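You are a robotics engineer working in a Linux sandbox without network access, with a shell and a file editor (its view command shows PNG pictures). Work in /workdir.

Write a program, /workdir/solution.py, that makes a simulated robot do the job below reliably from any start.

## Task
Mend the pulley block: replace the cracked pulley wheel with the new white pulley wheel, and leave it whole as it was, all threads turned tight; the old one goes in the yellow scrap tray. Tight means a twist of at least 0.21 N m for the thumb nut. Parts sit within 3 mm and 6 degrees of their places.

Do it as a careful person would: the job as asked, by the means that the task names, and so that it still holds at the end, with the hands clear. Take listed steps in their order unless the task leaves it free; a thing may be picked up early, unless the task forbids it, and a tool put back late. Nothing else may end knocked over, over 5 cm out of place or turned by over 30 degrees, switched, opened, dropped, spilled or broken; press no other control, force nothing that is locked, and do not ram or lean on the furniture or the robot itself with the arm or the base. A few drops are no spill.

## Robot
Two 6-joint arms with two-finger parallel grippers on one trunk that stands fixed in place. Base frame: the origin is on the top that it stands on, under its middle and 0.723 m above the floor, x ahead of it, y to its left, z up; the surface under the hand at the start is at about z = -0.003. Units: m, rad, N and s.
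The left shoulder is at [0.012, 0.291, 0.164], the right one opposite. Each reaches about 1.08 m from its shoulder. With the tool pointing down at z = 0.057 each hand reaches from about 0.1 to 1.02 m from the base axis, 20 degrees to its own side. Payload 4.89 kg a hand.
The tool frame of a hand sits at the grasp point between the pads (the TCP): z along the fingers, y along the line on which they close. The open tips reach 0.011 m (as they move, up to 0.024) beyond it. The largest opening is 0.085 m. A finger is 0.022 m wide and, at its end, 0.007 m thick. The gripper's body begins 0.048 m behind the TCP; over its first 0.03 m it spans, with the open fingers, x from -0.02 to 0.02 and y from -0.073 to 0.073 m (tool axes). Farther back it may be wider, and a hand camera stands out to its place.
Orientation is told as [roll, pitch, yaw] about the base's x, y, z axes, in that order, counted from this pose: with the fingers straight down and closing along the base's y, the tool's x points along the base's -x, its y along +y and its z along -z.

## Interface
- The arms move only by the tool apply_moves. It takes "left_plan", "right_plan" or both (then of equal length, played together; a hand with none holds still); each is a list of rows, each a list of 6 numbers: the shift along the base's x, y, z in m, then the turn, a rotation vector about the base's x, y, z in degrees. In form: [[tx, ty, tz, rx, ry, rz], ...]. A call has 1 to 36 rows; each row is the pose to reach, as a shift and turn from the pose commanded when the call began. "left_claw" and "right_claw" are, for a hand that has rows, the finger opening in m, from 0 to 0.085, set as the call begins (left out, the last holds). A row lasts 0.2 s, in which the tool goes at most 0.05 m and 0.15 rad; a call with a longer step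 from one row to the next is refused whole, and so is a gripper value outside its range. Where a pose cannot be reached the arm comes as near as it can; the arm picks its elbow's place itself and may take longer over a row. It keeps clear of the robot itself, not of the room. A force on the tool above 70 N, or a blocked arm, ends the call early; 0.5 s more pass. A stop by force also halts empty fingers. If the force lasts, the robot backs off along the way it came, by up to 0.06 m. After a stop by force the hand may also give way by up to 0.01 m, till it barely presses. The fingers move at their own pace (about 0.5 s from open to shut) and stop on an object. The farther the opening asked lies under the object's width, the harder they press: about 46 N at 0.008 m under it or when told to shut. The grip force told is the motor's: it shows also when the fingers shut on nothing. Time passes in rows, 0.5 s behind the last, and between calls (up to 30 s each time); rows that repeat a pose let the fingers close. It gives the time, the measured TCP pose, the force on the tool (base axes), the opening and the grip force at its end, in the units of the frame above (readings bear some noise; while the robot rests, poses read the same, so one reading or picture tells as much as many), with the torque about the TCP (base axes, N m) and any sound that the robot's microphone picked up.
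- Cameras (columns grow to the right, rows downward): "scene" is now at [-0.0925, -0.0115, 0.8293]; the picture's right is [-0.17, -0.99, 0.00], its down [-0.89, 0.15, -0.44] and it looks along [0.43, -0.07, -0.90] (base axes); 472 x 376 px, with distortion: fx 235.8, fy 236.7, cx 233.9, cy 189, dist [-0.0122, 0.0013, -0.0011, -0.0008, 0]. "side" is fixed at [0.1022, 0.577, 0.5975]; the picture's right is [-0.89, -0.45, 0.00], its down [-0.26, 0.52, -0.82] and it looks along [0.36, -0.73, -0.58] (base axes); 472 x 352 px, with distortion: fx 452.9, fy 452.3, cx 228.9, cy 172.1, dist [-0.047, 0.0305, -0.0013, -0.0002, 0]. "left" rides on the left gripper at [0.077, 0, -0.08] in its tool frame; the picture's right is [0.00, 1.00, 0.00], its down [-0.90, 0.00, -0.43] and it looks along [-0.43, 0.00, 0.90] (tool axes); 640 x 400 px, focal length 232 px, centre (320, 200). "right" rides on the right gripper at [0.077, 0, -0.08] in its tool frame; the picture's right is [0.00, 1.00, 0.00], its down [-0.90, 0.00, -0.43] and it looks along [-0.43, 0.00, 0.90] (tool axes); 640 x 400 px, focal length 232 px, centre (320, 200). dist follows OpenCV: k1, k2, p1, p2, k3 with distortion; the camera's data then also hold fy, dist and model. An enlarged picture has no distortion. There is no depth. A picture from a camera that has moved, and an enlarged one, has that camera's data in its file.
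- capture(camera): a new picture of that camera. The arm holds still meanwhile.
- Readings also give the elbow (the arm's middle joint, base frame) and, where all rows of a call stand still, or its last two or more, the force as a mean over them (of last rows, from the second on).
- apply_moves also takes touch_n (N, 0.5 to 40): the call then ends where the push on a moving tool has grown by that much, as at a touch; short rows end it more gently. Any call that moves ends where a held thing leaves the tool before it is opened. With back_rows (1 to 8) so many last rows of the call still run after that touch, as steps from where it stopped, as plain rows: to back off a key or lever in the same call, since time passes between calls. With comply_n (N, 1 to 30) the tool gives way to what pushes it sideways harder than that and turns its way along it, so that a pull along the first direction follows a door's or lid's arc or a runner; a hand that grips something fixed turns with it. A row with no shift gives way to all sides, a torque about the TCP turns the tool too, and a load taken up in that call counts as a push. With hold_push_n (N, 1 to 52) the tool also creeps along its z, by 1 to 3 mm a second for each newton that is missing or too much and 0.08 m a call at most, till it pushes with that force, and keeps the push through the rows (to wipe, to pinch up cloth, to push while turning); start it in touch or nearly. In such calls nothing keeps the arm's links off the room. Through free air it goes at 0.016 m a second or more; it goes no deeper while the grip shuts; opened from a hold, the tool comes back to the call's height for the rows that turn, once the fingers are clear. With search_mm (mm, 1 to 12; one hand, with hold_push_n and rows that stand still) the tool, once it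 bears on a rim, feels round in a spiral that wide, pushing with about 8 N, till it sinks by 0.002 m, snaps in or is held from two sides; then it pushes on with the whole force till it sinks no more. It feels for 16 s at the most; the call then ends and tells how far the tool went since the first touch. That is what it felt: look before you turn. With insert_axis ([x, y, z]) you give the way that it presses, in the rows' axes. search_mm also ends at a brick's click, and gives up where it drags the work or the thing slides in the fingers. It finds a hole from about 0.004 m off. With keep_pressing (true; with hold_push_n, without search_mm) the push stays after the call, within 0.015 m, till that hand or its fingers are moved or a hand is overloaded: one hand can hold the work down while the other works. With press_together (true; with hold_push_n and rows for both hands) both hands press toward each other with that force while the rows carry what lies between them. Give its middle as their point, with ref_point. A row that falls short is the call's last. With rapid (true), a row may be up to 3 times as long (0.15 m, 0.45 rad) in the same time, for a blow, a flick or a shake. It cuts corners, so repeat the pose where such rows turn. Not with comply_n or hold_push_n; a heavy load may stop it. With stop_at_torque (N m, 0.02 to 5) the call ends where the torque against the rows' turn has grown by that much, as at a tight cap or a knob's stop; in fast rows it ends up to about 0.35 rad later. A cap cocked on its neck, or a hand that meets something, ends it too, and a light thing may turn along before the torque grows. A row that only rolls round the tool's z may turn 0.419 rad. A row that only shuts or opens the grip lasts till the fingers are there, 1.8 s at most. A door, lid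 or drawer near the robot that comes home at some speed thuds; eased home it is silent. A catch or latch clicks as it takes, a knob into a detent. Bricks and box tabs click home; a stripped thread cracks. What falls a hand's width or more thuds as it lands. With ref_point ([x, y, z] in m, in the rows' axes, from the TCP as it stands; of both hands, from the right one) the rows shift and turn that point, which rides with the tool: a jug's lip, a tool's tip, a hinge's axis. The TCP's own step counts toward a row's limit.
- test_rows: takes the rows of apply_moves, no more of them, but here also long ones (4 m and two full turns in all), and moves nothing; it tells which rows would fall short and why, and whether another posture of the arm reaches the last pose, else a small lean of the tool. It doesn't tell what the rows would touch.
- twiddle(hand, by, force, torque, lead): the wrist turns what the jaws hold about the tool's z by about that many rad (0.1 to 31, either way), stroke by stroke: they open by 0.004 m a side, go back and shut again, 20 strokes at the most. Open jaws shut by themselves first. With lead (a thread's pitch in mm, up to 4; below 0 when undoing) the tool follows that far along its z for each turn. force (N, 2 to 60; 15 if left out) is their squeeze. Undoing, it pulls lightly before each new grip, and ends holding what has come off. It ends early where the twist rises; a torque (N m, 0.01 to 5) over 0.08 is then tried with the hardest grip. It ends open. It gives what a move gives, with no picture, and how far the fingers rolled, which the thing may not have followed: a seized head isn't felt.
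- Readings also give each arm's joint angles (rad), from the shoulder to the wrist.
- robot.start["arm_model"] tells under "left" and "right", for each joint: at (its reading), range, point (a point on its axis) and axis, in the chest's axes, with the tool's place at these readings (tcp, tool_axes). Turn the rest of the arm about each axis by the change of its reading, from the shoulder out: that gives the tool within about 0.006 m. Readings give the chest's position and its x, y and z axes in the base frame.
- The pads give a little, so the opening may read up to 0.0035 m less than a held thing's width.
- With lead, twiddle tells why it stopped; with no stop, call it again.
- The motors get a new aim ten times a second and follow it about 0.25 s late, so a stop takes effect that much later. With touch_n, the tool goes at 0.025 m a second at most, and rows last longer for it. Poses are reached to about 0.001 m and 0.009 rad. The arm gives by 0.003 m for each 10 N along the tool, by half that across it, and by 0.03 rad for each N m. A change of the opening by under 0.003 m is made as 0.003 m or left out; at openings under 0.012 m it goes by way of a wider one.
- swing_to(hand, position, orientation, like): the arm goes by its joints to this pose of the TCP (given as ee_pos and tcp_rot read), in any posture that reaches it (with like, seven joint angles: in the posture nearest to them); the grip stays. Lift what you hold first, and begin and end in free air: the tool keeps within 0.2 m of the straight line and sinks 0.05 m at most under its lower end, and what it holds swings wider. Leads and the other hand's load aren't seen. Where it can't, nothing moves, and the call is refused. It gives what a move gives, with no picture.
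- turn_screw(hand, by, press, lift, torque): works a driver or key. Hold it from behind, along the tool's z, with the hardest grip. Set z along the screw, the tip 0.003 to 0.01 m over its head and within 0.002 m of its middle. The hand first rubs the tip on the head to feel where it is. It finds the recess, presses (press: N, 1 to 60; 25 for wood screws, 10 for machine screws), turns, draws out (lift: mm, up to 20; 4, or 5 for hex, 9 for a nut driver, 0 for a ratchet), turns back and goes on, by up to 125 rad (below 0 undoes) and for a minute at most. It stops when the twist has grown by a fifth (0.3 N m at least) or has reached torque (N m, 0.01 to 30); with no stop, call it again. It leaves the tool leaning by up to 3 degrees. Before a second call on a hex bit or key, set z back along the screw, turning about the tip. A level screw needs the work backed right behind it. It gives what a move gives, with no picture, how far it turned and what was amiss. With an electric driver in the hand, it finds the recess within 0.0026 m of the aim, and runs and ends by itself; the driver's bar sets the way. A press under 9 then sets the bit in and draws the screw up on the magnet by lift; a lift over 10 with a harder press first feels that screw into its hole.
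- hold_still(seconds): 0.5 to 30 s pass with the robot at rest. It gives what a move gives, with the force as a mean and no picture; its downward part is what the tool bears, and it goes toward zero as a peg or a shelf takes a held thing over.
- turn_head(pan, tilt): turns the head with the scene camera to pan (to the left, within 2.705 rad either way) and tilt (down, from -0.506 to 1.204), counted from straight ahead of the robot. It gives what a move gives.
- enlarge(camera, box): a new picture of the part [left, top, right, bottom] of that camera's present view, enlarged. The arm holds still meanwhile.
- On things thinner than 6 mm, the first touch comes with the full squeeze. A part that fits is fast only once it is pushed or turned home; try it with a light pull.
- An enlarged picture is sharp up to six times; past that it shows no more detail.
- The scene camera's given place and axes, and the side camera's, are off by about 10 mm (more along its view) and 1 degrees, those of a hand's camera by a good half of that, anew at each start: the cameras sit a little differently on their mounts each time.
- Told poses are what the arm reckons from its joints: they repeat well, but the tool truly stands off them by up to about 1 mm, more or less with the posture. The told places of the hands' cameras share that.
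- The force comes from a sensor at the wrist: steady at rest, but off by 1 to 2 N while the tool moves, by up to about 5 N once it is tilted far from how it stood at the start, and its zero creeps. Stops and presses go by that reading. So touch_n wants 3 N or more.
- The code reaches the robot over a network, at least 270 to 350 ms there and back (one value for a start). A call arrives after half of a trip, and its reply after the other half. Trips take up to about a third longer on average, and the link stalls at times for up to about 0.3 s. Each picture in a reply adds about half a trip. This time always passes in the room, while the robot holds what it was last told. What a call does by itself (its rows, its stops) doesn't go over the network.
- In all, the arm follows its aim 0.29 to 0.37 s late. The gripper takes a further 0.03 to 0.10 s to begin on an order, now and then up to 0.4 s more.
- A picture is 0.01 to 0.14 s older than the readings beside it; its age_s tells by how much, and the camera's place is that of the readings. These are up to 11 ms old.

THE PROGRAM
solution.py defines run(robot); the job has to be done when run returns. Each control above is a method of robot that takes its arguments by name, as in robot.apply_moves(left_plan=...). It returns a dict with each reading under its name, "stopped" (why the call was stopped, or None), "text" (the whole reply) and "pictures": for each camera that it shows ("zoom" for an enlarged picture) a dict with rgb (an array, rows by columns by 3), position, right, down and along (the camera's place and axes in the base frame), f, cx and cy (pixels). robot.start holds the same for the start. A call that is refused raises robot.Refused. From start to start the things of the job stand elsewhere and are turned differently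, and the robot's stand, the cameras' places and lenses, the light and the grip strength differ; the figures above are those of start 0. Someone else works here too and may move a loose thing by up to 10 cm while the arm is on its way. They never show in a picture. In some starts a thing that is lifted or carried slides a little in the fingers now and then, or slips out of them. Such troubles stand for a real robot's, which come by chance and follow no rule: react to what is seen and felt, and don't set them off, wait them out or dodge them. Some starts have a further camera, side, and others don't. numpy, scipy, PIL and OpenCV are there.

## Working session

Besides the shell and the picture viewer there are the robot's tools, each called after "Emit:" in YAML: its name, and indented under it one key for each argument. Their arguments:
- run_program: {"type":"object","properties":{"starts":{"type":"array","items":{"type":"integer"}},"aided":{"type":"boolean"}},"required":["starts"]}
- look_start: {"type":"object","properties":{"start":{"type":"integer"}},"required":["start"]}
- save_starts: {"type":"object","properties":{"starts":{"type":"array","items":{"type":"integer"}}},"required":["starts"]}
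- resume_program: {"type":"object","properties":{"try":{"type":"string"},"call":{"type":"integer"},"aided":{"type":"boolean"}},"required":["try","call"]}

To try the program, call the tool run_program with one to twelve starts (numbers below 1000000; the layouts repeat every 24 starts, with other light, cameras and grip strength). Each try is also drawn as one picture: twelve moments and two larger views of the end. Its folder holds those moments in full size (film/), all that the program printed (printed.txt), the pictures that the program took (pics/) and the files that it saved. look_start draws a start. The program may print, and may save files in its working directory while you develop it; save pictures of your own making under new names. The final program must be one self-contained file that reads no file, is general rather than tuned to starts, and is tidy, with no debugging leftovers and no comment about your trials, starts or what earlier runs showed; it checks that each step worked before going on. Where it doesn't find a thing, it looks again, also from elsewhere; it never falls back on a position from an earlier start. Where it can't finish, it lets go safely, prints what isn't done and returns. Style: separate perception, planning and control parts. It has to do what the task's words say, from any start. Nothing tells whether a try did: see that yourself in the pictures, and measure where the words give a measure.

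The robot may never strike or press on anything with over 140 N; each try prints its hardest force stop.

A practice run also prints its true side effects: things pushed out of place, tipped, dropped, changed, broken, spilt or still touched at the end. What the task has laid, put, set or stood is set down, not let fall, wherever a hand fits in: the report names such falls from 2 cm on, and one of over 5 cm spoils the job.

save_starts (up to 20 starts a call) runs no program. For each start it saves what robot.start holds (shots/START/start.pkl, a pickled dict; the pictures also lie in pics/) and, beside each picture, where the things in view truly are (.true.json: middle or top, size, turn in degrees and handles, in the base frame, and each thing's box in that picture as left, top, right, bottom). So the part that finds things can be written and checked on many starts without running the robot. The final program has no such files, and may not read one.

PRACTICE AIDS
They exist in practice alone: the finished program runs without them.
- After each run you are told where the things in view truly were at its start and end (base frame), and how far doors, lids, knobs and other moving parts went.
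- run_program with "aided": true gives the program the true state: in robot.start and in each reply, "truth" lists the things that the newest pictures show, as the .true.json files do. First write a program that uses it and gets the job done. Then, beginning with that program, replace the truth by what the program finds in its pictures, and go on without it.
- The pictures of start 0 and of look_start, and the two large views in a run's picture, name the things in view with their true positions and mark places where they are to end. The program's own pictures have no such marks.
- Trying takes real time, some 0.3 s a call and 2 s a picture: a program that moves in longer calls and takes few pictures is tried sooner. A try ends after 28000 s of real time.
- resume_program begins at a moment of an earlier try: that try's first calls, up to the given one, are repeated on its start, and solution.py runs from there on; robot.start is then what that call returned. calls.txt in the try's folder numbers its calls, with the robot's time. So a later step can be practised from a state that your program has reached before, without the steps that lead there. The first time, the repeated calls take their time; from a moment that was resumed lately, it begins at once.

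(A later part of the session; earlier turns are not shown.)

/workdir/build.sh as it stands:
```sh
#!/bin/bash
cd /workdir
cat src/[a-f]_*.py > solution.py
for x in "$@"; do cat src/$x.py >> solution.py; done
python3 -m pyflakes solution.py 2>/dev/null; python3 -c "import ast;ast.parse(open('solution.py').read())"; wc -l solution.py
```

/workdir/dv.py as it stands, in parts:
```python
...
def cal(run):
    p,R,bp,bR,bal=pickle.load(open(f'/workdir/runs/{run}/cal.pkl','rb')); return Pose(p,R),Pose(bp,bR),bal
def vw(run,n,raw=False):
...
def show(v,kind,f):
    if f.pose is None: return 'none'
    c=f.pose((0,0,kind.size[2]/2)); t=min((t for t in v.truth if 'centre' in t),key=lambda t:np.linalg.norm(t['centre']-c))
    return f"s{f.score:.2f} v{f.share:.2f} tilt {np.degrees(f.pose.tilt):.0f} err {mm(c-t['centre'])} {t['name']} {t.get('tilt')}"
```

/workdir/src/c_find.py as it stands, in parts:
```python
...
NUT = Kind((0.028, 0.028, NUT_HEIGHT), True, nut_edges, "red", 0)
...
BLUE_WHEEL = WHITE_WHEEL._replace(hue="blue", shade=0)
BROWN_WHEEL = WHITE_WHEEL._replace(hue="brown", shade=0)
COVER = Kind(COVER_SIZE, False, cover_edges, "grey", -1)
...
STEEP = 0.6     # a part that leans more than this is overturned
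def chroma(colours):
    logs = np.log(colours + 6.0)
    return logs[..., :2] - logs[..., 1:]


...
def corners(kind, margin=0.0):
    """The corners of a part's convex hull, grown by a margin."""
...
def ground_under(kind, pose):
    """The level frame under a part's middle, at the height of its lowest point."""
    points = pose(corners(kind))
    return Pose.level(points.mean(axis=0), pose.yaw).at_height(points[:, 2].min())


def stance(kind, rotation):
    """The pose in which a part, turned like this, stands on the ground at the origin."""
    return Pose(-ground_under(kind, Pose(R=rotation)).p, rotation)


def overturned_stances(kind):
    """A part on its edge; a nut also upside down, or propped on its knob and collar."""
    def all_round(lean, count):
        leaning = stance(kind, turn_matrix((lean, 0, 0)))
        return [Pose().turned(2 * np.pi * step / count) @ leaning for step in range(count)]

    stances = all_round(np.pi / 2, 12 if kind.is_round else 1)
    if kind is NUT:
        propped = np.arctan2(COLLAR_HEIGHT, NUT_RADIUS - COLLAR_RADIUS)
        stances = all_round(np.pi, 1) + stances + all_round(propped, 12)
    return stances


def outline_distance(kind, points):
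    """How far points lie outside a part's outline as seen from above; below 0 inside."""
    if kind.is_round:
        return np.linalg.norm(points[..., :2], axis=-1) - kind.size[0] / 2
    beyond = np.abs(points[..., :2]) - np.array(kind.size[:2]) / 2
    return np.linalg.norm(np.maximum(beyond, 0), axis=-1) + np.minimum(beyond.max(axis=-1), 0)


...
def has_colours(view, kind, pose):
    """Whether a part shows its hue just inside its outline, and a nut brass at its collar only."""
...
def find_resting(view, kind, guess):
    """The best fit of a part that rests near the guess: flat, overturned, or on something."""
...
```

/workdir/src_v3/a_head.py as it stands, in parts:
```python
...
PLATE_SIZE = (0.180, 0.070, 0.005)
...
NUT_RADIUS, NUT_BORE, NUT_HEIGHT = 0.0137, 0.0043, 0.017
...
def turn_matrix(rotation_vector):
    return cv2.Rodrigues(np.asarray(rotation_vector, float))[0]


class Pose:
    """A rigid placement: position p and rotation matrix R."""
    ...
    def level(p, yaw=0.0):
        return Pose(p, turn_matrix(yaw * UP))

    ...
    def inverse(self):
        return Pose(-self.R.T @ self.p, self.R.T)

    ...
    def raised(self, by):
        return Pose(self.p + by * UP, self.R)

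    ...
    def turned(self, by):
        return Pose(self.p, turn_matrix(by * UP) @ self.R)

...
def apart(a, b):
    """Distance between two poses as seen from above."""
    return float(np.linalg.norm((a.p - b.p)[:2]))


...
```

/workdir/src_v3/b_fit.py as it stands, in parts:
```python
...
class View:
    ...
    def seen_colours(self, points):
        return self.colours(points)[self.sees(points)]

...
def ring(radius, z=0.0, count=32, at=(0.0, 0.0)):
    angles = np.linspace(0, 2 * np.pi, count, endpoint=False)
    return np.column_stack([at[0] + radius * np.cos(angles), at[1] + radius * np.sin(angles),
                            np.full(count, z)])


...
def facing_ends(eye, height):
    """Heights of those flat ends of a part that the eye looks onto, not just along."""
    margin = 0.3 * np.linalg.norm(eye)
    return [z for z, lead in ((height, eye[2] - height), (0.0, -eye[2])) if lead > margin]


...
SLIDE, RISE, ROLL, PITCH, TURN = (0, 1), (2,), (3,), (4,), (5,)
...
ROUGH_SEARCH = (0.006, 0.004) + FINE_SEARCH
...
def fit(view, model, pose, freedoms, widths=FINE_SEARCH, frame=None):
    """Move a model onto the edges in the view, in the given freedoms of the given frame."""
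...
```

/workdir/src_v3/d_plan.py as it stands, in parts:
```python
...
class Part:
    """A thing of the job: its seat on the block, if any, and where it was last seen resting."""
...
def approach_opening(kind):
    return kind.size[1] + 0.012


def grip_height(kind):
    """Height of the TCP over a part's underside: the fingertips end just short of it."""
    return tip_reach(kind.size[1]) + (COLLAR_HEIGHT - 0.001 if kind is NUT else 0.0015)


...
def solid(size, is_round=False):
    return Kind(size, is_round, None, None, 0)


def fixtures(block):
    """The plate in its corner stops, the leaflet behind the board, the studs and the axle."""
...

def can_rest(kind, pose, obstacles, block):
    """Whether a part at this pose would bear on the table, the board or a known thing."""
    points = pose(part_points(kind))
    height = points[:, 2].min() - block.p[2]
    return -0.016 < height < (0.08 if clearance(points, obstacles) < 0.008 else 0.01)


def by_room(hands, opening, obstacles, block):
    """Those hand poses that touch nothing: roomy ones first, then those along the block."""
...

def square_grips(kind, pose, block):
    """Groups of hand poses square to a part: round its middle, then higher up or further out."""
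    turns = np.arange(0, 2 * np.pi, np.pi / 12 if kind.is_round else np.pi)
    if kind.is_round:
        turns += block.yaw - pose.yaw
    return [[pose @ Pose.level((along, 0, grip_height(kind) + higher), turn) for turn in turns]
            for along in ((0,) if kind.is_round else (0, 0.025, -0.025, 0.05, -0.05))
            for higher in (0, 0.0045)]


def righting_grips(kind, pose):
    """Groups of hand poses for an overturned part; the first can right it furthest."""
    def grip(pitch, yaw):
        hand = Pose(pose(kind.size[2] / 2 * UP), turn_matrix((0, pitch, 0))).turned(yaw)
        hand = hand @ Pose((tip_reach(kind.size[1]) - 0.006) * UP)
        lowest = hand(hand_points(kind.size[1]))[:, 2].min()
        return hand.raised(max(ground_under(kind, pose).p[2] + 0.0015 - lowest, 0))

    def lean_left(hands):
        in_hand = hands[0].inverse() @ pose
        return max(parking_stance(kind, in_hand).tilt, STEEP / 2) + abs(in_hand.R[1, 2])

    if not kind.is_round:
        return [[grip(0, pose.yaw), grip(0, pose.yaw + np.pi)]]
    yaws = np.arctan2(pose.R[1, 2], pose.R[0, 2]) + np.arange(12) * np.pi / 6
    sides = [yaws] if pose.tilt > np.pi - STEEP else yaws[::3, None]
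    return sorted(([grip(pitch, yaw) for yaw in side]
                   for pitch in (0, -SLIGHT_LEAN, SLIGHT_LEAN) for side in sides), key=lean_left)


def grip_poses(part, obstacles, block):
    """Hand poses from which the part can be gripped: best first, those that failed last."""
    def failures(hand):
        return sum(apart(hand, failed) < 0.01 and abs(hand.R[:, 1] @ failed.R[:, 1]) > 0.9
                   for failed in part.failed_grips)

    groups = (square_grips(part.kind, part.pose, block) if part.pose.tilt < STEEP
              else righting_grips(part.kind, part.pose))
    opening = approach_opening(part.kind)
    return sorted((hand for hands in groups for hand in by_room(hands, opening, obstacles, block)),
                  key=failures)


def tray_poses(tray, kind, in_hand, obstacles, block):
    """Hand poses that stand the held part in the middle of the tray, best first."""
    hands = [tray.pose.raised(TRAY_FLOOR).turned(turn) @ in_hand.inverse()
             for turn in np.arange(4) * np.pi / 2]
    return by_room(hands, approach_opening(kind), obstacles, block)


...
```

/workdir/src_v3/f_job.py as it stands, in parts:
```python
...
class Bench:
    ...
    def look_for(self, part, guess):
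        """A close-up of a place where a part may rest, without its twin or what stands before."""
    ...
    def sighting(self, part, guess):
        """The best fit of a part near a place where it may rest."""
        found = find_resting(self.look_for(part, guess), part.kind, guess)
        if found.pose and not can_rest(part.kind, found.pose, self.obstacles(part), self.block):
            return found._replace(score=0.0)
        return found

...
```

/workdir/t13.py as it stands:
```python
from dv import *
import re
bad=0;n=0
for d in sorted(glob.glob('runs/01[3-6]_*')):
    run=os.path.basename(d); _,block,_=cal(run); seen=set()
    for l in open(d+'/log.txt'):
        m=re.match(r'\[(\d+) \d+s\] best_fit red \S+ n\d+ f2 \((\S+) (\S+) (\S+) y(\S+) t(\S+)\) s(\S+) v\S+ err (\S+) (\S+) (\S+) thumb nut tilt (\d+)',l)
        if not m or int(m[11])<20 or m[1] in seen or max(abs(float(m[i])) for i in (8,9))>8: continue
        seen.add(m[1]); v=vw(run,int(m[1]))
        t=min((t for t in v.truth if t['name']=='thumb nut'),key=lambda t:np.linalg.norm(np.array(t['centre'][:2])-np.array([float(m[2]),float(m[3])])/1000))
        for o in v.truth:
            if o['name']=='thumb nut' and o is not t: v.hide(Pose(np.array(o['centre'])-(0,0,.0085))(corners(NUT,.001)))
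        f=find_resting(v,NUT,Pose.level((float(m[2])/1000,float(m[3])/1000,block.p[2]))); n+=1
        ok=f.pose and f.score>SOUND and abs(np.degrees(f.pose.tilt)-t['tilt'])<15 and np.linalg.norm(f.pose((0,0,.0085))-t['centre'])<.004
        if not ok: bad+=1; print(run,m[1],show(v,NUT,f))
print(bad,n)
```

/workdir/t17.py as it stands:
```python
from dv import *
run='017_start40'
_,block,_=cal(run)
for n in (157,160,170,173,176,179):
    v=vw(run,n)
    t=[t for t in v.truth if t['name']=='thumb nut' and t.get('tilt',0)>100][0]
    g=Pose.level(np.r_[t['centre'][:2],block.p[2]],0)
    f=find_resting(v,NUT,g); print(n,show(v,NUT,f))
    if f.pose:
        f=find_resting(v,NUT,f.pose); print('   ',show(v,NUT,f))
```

```bash
cd /workdir && cat > t18.py <<'E'
from dv import *
run='017_start40'
_,block,_=cal(run)
for n in (157,160,170,173):
    v=vw(run,n)
    t=[t for t in v.truth if t['name']=='thumb nut' and t.get('tilt',0)>100][0]
    g=Pose.level(np.r_[t['centre'][:2],block.p[2]],0)
    st=g@overturned_stances(NUT)[0]
    f=fit(v,nut_edges,st,SLIDE,ROUGH_SEARCH)
    pose=f.pose
    print(n,show(v,NUT,f),facing_ends(pose.inverse()(v.pose.p),NUT_HEIGHT),has_colours(v,NUT,pose))
    for sh in (.4,.5,.65,.8):
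        e=v.seen_colours(pose(ring(sh*NUT_RADIUS,0))); print('  ',sh,np.round(np.percentile(chroma(e)[:,1],[5,25,50,75,95]),2),np.round(np.percentile(chroma(e)[:,0],[5,25,50,75,95]),2))
E
python3 t18.py
```

```text
157 s0.46 v1.00 tilt 180 err [ 1.2 -2.9 -3.5] thumb nut 159 [0.0] True
   0.4 [0.11 0.23 0.87 1.11 1.22] [0.29 0.33 0.89 1.12 1.35]
   0.5 [0.1  0.15 0.59 1.05 1.21] [0.3  0.35 0.91 0.96 1.49]
   0.65 [0.1  0.12 0.22 1.07 1.2 ] [0.29 0.3  0.94 0.97 1.45]
   0.8 [0.12 0.17 0.24 0.5  1.21] [0.3  0.58 0.81 0.97 1.24]
160 s0.42 v1.00 tilt 180 err [ 2.7 -1.6 -3.5] thumb nut 159 [0.0] True
   0.4 [0.2  0.62 0.9  1.13 1.21] [0.28 0.3  1.13 1.34 1.53]
   0.5 [0.13 0.41 0.9  1.14 1.22] [0.29 0.3  0.91 1.18 1.48]
   0.65 [0.13 0.15 0.25 0.93 1.25] [0.3  0.48 0.97 1.03 1.44]
   0.8 [0.13 0.17 0.26 0.32 0.72] [0.2  0.25 0.98 1.03 1.42]
170 s0.45 v1.00 tilt 180 err [ 4.2 -1.5 -3.5] thumb nut 159 [0.0] True
   0.4 [0.28 0.86 1.02 1.17 1.27] [0.3  0.31 0.41 1.4  1.51]
   0.5 [0.21 0.86 1.14 1.21 1.27] [0.29 0.31 0.33 1.24 1.47]
   0.65 [0.12 0.15 0.24 0.83 1.27] [0.3  0.74 0.98 1.02 1.5 ]
   0.8 [0.1  0.13 0.17 0.3  0.33] [0.21 0.27 0.94 0.98 1.03]
173 s0.53 v1.00 tilt 180 err [ 1.8  1.1 -3.5] thumb nut 159 [0.0] True
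   0.4 [1.08 1.1  1.11 1.12 1.14] [0.25 0.26 0.27 0.27 0.28]
   0.5 [1.04 1.07 1.09 1.12 1.14] [0.25 0.26 0.27 0.28 0.29]
   0.65 [0.04 0.09 0.23 0.51 0.83] [0.41 0.61 0.67 0.76 1.23]
   0.8 [0.04 0.05 0.06 0.07 0.1 ] [0.61 0.65 0.69 0.73 0.74]
```

```bash
cd /workdir && python3 - <<'E'
p='src/c_find.py'; s=open(p).read()
old='''    """A part on its edge; a nut also upside down, or propped on its knob and collar."""'''
new='''    """A part on its edge; a nut also upside down, flat or leaning, or propped on its knob."""'''
assert old in s; s=s.replace(old,new)
old='''        stances = all_round(np.pi, 1) + stances + all_round(propped, 12)
'''
new='''        stances = all_round(np.pi, 1) + stances + all_round(propped, 12) + all_round(2.8, 6)
'''
assert old in s; s=s.replace(old,new)
open(p,'w').write(s)
E
python3 t17.py; sed -i 's/01\[3-6\]_/01[3-7]_/' t13.py; time python3 t13.py
```

```text
157 s0.95 v1.00 tilt 160 err [ 0.7 -0.3  0.7] thumb nut 159
    s0.95 v1.00 tilt 160 err [ 0.7 -0.3  0.7] thumb nut 159
160 s0.83 v1.00 tilt 160 err [0.6 0.4 0.7] thumb nut 159
    s0.83 v1.00 tilt 160 err [0.6 0.4 0.7] thumb nut 159
170 s0.79 v1.00 tilt 160 err [ 1.4 -0.6  0.7] thumb nut 159
    s0.79 v1.00 tilt 160 err [ 1.4 -0.6  0.7] thumb nut 159
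173 s0.86 v1.00 tilt 160 err [ 1.1 -0.6  0.7] thumb nut 159
    s0.86 v1.00 tilt 160 err [ 1.1 -0.6  0.7] thumb nut 159
176 s0.93 v1.00 tilt 160 err [ 1.3 -0.4  0.7] thumb nut 159
    s0.93 v1.00 tilt 160 err [ 1.3 -0.4  0.7] thumb nut 159
179 s0.89 v1.00 tilt 160 err [ 1.5 -0.6  0.7] thumb nut 159
    s0.89 v1.00 tilt 160 err [ 1.5 -0.6  0.7] thumb nut 159
013_start4 481 none
013_start4 484 s0.37 v0.90 tilt 0 err [-21.   23.7 -10. ] pulley wheel 2
015_start20 472 s0.89 v0.76 tilt 69 err [-0.6  2.8  3.5] thumb nut 42
015_start20 492 s0.92 v0.79 tilt 60 err [-0.9  2.9  1.7] thumb nut 42
015_start20 505 s0.88 v0.76 tilt 71 err [-0.4  2.5  3.8] thumb nut 42
016_start19 108 s0.36 v1.00 tilt 0 err [ 12.9 -15.2  -4.3] thumb nut 90
016_start19 138 s0.27 v1.00 tilt 0 err [ 12.5 -15.1  -4.3] thumb nut 90
016_start19 148 s0.33 v1.00 tilt 0 err [ 12.8 -15.5  -4.3] thumb nut 90
016_start19 158 s0.30 v1.00 tilt 0 err [ 12.2 -14.9  -4.3] thumb nut 90
016_start19 168 s0.35 v1.00 tilt 0 err [ 12.8 -15.6  -4.3] thumb nut 90
016_start19 178 s0.70 v0.54 tilt 28 err [-2.9  9.2 29.6] pulley wheel 0
016_start19 188 s0.28 v1.00 tilt 0 err [ 12.9 -14.7  -4.3] thumb nut 90
016_start28 387 none
016_start28 394 none
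016_start28 397 none
016_start28 426 s0.37 v1.00 tilt 0 err [-4.6  3.  -2.9] thumb nut 42
017_start29 110 s0.80 v1.00 tilt 180 err [-0.4  1.4 -5. ] thumb nut 180
017_start29 117 s0.93 v1.00 tilt 180 err [-0.5  1.2 -5. ] thumb nut 180
017_start29 120 s0.85 v1.00 tilt 180 err [ 0.3 -1.4 -5. ] thumb nut 180
017_start29 123 s0.82 v1.00 tilt 180 err [ 0.3 -1.4 -5. ] thumb nut 180
017_start29 126 s0.81 v1.00 tilt 180 err [ 0.  -1.4 -5. ] thumb nut 180
017_start29 133 s0.81 v1.00 tilt 180 err [ 0.3 -1.5 -5. ] thumb nut 180
017_start29 136 s0.83 v1.00 tilt 180 err [ 0.5 -1.4 -5. ] thumb nut 180
017_start29 139 s0.82 v1.00 tilt 180 err [ 0.2 -1.4 -5. ] thumb nut 180
017_start29 142 s0.84 v1.00 tilt 180 err [ 0.  -1.5 -5. ] thumb nut 180
017_start29 149 s0.81 v1.00 tilt 180 err [ 0.4 -1.5 -5. ] thumb nut 180
017_start29 152 s0.85 v1.00 tilt 180 err [ 0.2 -1.2 -5. ] thumb nut 180
017_start29 155 s0.83 v1.00 tilt 180 err [ 0.3 -1.5 -5. ] thumb nut 180
017_start29 158 s0.85 v1.00 tilt 180 err [ 0.3 -1.5 -5. ] thumb nut 180
017_start29 165 s0.83 v1.00 tilt 180 err [ 0.4 -1.3 -5. ] thumb nut 180
017_start29 168 s0.83 v1.00 tilt 180 err [ 0.3 -1.3 -5. ] thumb nut 180
017_start29 171 s0.82 v1.00 tilt 180 err [ 0.3 -1.4 -5. ] thumb nut 180
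017_start29 174 s0.81 v1.00 tilt 180 err [ 0.2 -1.3 -5. ] thumb nut 180
017_start29 181 s0.85 v1.00 tilt 180 err [ 0.4 -1.5 -5. ] thumb nut 180
017_start29 184 s0.83 v1.00 tilt 180 err [ 0.3 -1.2 -5. ] thumb nut 180
017_start29 187 s0.80 v1.00 tilt 180 err [ 0.2 -1.5 -5. ] thumb nut 180
017_start29 190 s0.83 v1.00 tilt 180 err [ 0.4 -1.2 -5. ] thumb nut 180
017_start29 197 s0.81 v1.00 tilt 180 err [ 0.4 -1.5 -5. ] thumb nut 180
017_start29 200 s0.85 v1.00 tilt 180 err [ 0.3 -1.5 -5. ] thumb nut 180
017_start29 203 s0.83 v1.00 tilt 180 err [ 0.2 -1.5 -5. ] thumb nut 180
017_start29 206 s0.83 v1.00 tilt 180 err [ 0.1 -1.3 -5. ] thumb nut 180
017_start29 213 s0.83 v1.00 tilt 180 err [ 0.4 -1.4 -5. ] thumb nut 180
017_start29 216 s0.83 v1.00 tilt 180 err [ 0.5 -1.3 -5. ] thumb nut 180
017_start29 219 s0.83 v1.00 tilt 180 err [ 0.2 -1.3 -5. ] thumb nut 180
017_start29 222 s0.83 v1.00 tilt 180 err [ 0.4 -1.3 -5. ] thumb nut 180
017_start29 229 s0.83 v1.00 tilt 180 err [ 0.2 -1.2 -5. ] thumb nut 180
017_start29 232 s0.82 v1.00 tilt 180 err [ 0.3 -1.3 -5. ] thumb nut 180
017_start29 235 s0.82 v1.00 tilt 180 err [ 0.  -1.4 -5. ] thumb nut 180
017_start29 238 s0.82 v1.00 tilt 180 err [ 0.  -1.3 -5. ] thumb nut 180
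017_start29 245 s0.84 v1.00 tilt 180 err [ 0.3 -1.4 -5. ] thumb nut 180
017_start29 248 s0.85 v1.00 tilt 180 err [ 0.2 -1.4 -5. ] thumb nut 180
017_start29 251 s0.82 v1.00 tilt 180 err [ 0.3 -1.5 -5. ] thumb nut 180
017_start29 254 s0.81 v1.00 tilt 180 err [ 0.2 -1.4 -5. ] thumb nut 180
017_start29 261 s0.83 v1.00 tilt 180 err [ 0.3 -1.5 -5. ] thumb nut 180
017_start29 264 s0.83 v1.00 tilt 180 err [ 0.3 -1.1 -5. ] thumb nut 180
017_start29 267 s0.83 v1.00 tilt 180 err [ 0.3 -1.4 -5. ] thumb nut 180
017_start29 270 s0.82 v1.00 tilt 180 err [ 0.4 -1.4 -5. ] thumb nut 180
017_start29 277 s0.83 v1.00 tilt 180 err [ 0.  -1.5 -5. ] thumb nut 180
017_start29 280 s0.85 v1.00 tilt 180 err [ 0.2 -1.4 -5. ] thumb nut 180
017_start29 283 s0.82 v1.00 tilt 180 err [ 0.2 -1.2 -5. ] thumb nut 180
017_start29 286 s0.83 v1.00 tilt 180 err [ 0.1 -1.2 -5. ] thumb nut 180
017_start29 293 s0.82 v1.00 tilt 180 err [ 0.1 -1.4 -5. ] thumb nut 180
017_start29 296 s0.83 v1.00 tilt 180 err [ 0.2 -1.3 -5. ] thumb nut 180
017_start29 299 s0.82 v1.00 tilt 180 err [ 0.2 -1.2 -5. ] thumb nut 180
017_start29 302 s0.83 v1.00 tilt 180 err [ 0.3 -1.2 -5. ] thumb nut 180
017_start29 309 s0.82 v1.00 tilt 180 err [ 0.2 -1.2 -5. ] thumb nut 180
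017_start29 312 s0.83 v1.00 tilt 180 err [ 0.2 -1.3 -5. ] thumb nut 180
017_start29 315 s0.81 v1.00 tilt 180 err [ 0.2 -1.3 -5. ] thumb nut 180
017_start29 318 s0.83 v1.00 tilt 180 err [ 0.2 -1.3 -5. ] thumb nut 180
017_start29 325 s0.83 v1.00 tilt 180 err [ 0.4 -1.5 -5. ] thumb nut 180
017_start29 328 s0.83 v1.00 tilt 180 err [ 0.3 -1.5 -5. ] thumb nut 180
017_start29 331 s0.83 v1.00 tilt 180 err [ 0.2 -1.2 -5. ] thumb nut 180
017_start29 334 s0.84 v1.00 tilt 180 err [ 0.3 -1.3 -5. ] thumb nut 180
017_start29 341 s0.81 v1.00 tilt 180 err [ 0.3 -1.3 -5. ] thumb nut 180
017_start29 344 s0.83 v1.00 tilt 180 err [ 0.2 -1.3 -5. ] thumb nut 180
017_start29 347 s0.83 v1.00 tilt 180 err [ 0.4 -1.4 -5. ] thumb nut 180
017_start29 350 s0.83 v1.00 tilt 180 err [ 0.3 -1.3 -5. ] thumb nut 180
017_start36 447 s0.23 v1.00 tilt 0 err [-0.3  4.8 -4.3] thumb nut 90
017_start39 156 s0.30 v1.00 tilt 0 err [-0.9  5.  -4.2] thumb nut 90
79 226
real	1m33.463s
user	1m33.411s
sys	0m0.196s
```

```bash
cd /workdir && cat t14.py t15.py | head -60; nproc
```

```text
from dv import *
import dv
run='015_start20'; _,block,_=cal(run)
ims=[]
hc=dv.has_colours
for n in (411,414):
    v=vw(run,n); dv.has_colours=lambda *a:True
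    f=find_resting(v,NUT,Pose.level((.353,.085,block.p[2]))); dv.has_colours=hc
    eye=f.pose.inverse()(v.pose.p)
    print(n,show(v,NUT,f),mm(eye),facing_ends(eye,NUT_HEIGHT),has_colours(v,NUT,f.pose))
    for z in facing_ends(eye,NUT_HEIGHT):
        c=v.colours(f.pose(ring(.0062,z))); print(np.round(np.median(c,0)),np.round(np.median(chroma(c),0),2),has_hue(c,'red').mean())
    ims.append(draw(v,[(nut_edges,f.pose)],1.3))
save(cv2.resize(np.hstack(ims),None,fx=.5,fy=.5,interpolation=cv2.INTER_AREA),'edge20')
run='016_start19'; _,block,_=cal(run)
g=find_resting(vw(run,105),NUT,Pose.level((.404,-.117,block.p[2]))).pose
w=Pose((.382,-.076,block.p[2]))
for n in (108,118,128,138):
    v=vw(run,n); sb=stands_before(WHITE_WHEEL,w,ground_under(NUT,g).raised(.005).p,v.pose.p); v.hide(w(corners(WHITE_WHEEL,.001)))
    f=find_resting(v,NUT,g); print(n,sb,show(v,NUT,f),f.pose and has_moved(NUT,g,f.pose))
from dv import *
run='016_start19'; _,block,_=cal(run)
g=find_resting(vw(run,105),NUT,Pose.level((.404,-.117,block.p[2]))).pose
w=Pose((.382,-.076,block.p[2]))
for n in (108,118,128,138):
    v=vw(run,n); v.hide(w(corners(WHITE_WHEEL,.001))); print(has_colours(v,NUT,g),end=' ')
2
```

```bash
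cd /workdir && cat > t19.py <<'E'
from dv import *
block=Pose()
rng=np.random.default_rng(0)
states={'full':[(BROWN_WHEEL,Pose((0,0,.005))),(BLUE_WHEEL,Pose((0,0,.025))),(COVER,Pose((0,0,.047))),(NUT,Pose((-.062,0,.057)))]}
for name,things in states.items():
  obs=fixtures(block)+things
  for sname,lean in (('up',0),('down',np.pi),('edge',np.pi/2),('prop',.72)):
    rows=[];t=time.time();n=0
    for y in np.arange(0.07,-0.001,-0.007):
        row=''
        for x in np.arange(-0.126,0.127,0.007):
            g=0.005 if abs(x)<.09 and abs(y)<.035 else 0
            pose=Pose.level((x,y,g),rng.uniform(0,6.28))@stance(NUT,turn_matrix((lean,0,0)))
            pts=pose(corners(NUT))
            if min(np.linalg.norm(pts[:,:2],axis=1).min()-.025,np.hypot(x,y)-.025, np.linalg.norm(np.abs(pts[:,:2])-(.062,0),axis=1).min()-.008,np.hypot(abs(x)-.062,y)-.016)<0: row+=' '; continue
            p=Part('n',NUT); p.pose=pose; n+=1
            row+='.' if grip_poses(p,obs,block) else 'X'
        rows.append(row)
    print(name,sname,sum(r.count('X') for r in rows),n,round((time.time()-t)/n,3)); print('\n'.join(rows))
E
python3 t19.py
```

```text
full up 22 317 0.01
.....................................
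.....................................
.....................................
.....................................
.....................................
..............X.     .X..............
..........XXXXX       XXXXX..........
......... XXXX         XXXX .........
.......     X           X     .......
.......                       .......
.......                       .......
full down 53 317 0.013
.....................................
.....................................
.....................................
.....................................
........XXXX.XXXXXXXXX.XX.X..X.......
................     X...............
.........X.XXXX       XXXXX..........
....XX... XXXX         XXXX ...XX....
....XX.     X           X     .X.....
....XX.                       .XX....
....XX.                       .XX....
full edge 69 319 0.007
.....................................
.....................................
.....................................
.........X.X.....XXXX..XX.X..........
.......X.....XXXXXXXXX...X.X.........
...........X..XX   .  XXXXXXX........
........XXXXXXX       XXXXXX..X......
........XXXXX          XXXX X........
.....X.X    XX          X     X......
....XX       X          X     X.X....
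....XX                 .       ......
full prop 68 311 0.007
.....................................
.....................................
...............XX.....X.X............
.........XXX.X.X.......X.............
...........XXXXX.XXXXXXXXX.X.........
.......XXXXXXXX      XXXX..XX........
.......XXXXXXX         XXXXXX........
.........X XXX         XXX  X........
.......     XX                X......
......X                        X.....
....XX                        ...X...
```

```bash
cd /workdir && python3 - <<'E'
p='src/d_plan.py'; s=open(p).read()
old=s[s.index('def square_grips'):s.index('def righting_grips')]
new='''def square_grips(kind, pose, block):
    """Groups of hand poses square to a part: round its middle, then further out."""
    turns = np.arange(0, 2 * np.pi, np.pi / 12 if kind.is_round else np.pi)
    if kind.is_round:
        turns += block.yaw - pose.yaw
    return [[pose @ Pose.level((along, 0, grip_height(kind)), turn) for turn in turns]
            for along in ((0,) if kind.is_round else (0, 0.025, -0.025, 0.05, -0.05))]


'''
s=s.replace(old,new)
old=s[s.index('def grip_poses'):s.index('def tray_poses')]
new='''def grip_changes(kind):
    """Changes to a grip for a narrow place: none, then higher, off centre, and turned."""
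    return [Pose.level((aside, 0, higher), turn)
            for turn in ((0, 0.25, -0.25) if kind is NUT else (0,))
            for aside in (0, 0.007, -0.007) for higher in (0, 0.0045)]


def grip_poses(part, obstacles, block):
    """Hand poses from which the part can be gripped: best first, those that failed last."""
    def failures(hand):
        return sum(apart(hand, failed) < 0.01 and abs(hand.R[:, 1] @ failed.R[:, 1]) > 0.9
                   for failed in part.failed_grips)

    groups = (square_grips(part.kind, part.pose, block) if part.pose.tilt < STEEP
              else righting_grips(part.kind, part.pose))
    free = []
    for change in grip_changes(part.kind):
        for hands in groups:
            free += by_room([hand @ change for hand in hands], approach_opening(part.kind),
                            obstacles, block)
        if len(free) >= 16:
            break
    return sorted(free, key=failures)


'''
s=s.replace(old,new)
old='''def can_rest('''
new='''def settled(kind, pose, block):
    """A part's pose, lifted onto the plate if its middle lies over that."""
    ground = block.inverse()(ground_under(kind, pose).p)
    is_over_plate = outline_distance(solid(PLATE_SIZE), ground) < 0
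    return pose.raised(max(PLATE_SIZE[2] - ground[2], 0)) if is_over_plate else pose


def can_rest('''
s=s.replace(old,new)
open(p,'w').write(s)
p='src/f_job.py'; s=open(p).read()
old='''        found = find_resting(self.look_for(part, guess), part.kind, guess)
'''
new='''        guess = settled(part.kind, guess, self.block)
'''+old
assert old in s
s=s.replace(old,new)
open(p,'w').write(s)
E
python3 t19.py
```

```text
full up 10 317 0.015
.....................................
.....................................
.....................................
.....................................
.....................................
................     ................
...............       ...............
......... XXXX         XXXX .........
.......     X           X     .......
.......                       .......
.......                       .......
full down 6 317 0.03
.....................................
.....................................
.....................................
.....................................
.....................................
................     ................
...............       ...............
......... ..XX         XX.. .........
.......     X           X     .......
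.......                       .......
.......                       .......
full edge 16 319 0.022
.....................................
.....................................
.....................................
.....................................
....................XX...............
................   .  ...............
............X..       X...XX.........
..........X.X          XXX. .........
........    XX          X     .......
......       X          X     .......
......                 .       ......
full prop 13 311 0.022
.....................................
.....................................
.....................................
.....................................
.....................................
...............      X...............
............XX         X.X...........
.......... XXX         XXX  .........
.......     XX                .......
.......                        ......
......                        .......
```

```bash
cd /workdir && ./build.sh && awk 'length>100' solution.py | wc -l; python3 -m pyflakes solution.py 2>&1 | head; python3 - <<'E'
import ast,re,collections
s=open('/workdir/solution.py').read(); t=ast.parse(s)
names=[]
for n in ast.walk(t):
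    if isinstance(n,(ast.FunctionDef,ast.ClassDef)): names.append(n.name)
    if isinstance(n,ast.Name) and isinstance(n.ctx,ast.Store): names.append(n.id)
    if isinstance(n,ast.Attribute) and isinstance(n.ctx,ast.Store): names.append(n.attr)
c=collections.Counter(re.findall(r'\w+',s))
print([n for n in set(names) if c[n]<2])
E
./build.sh z_dev z_fault; wc -l solution.py
```

```text
1669 solution.py
0
python3.13: No module named pyflakes
['__matmul__', '__call__']
1771 solution.py
1771 solution.py
```

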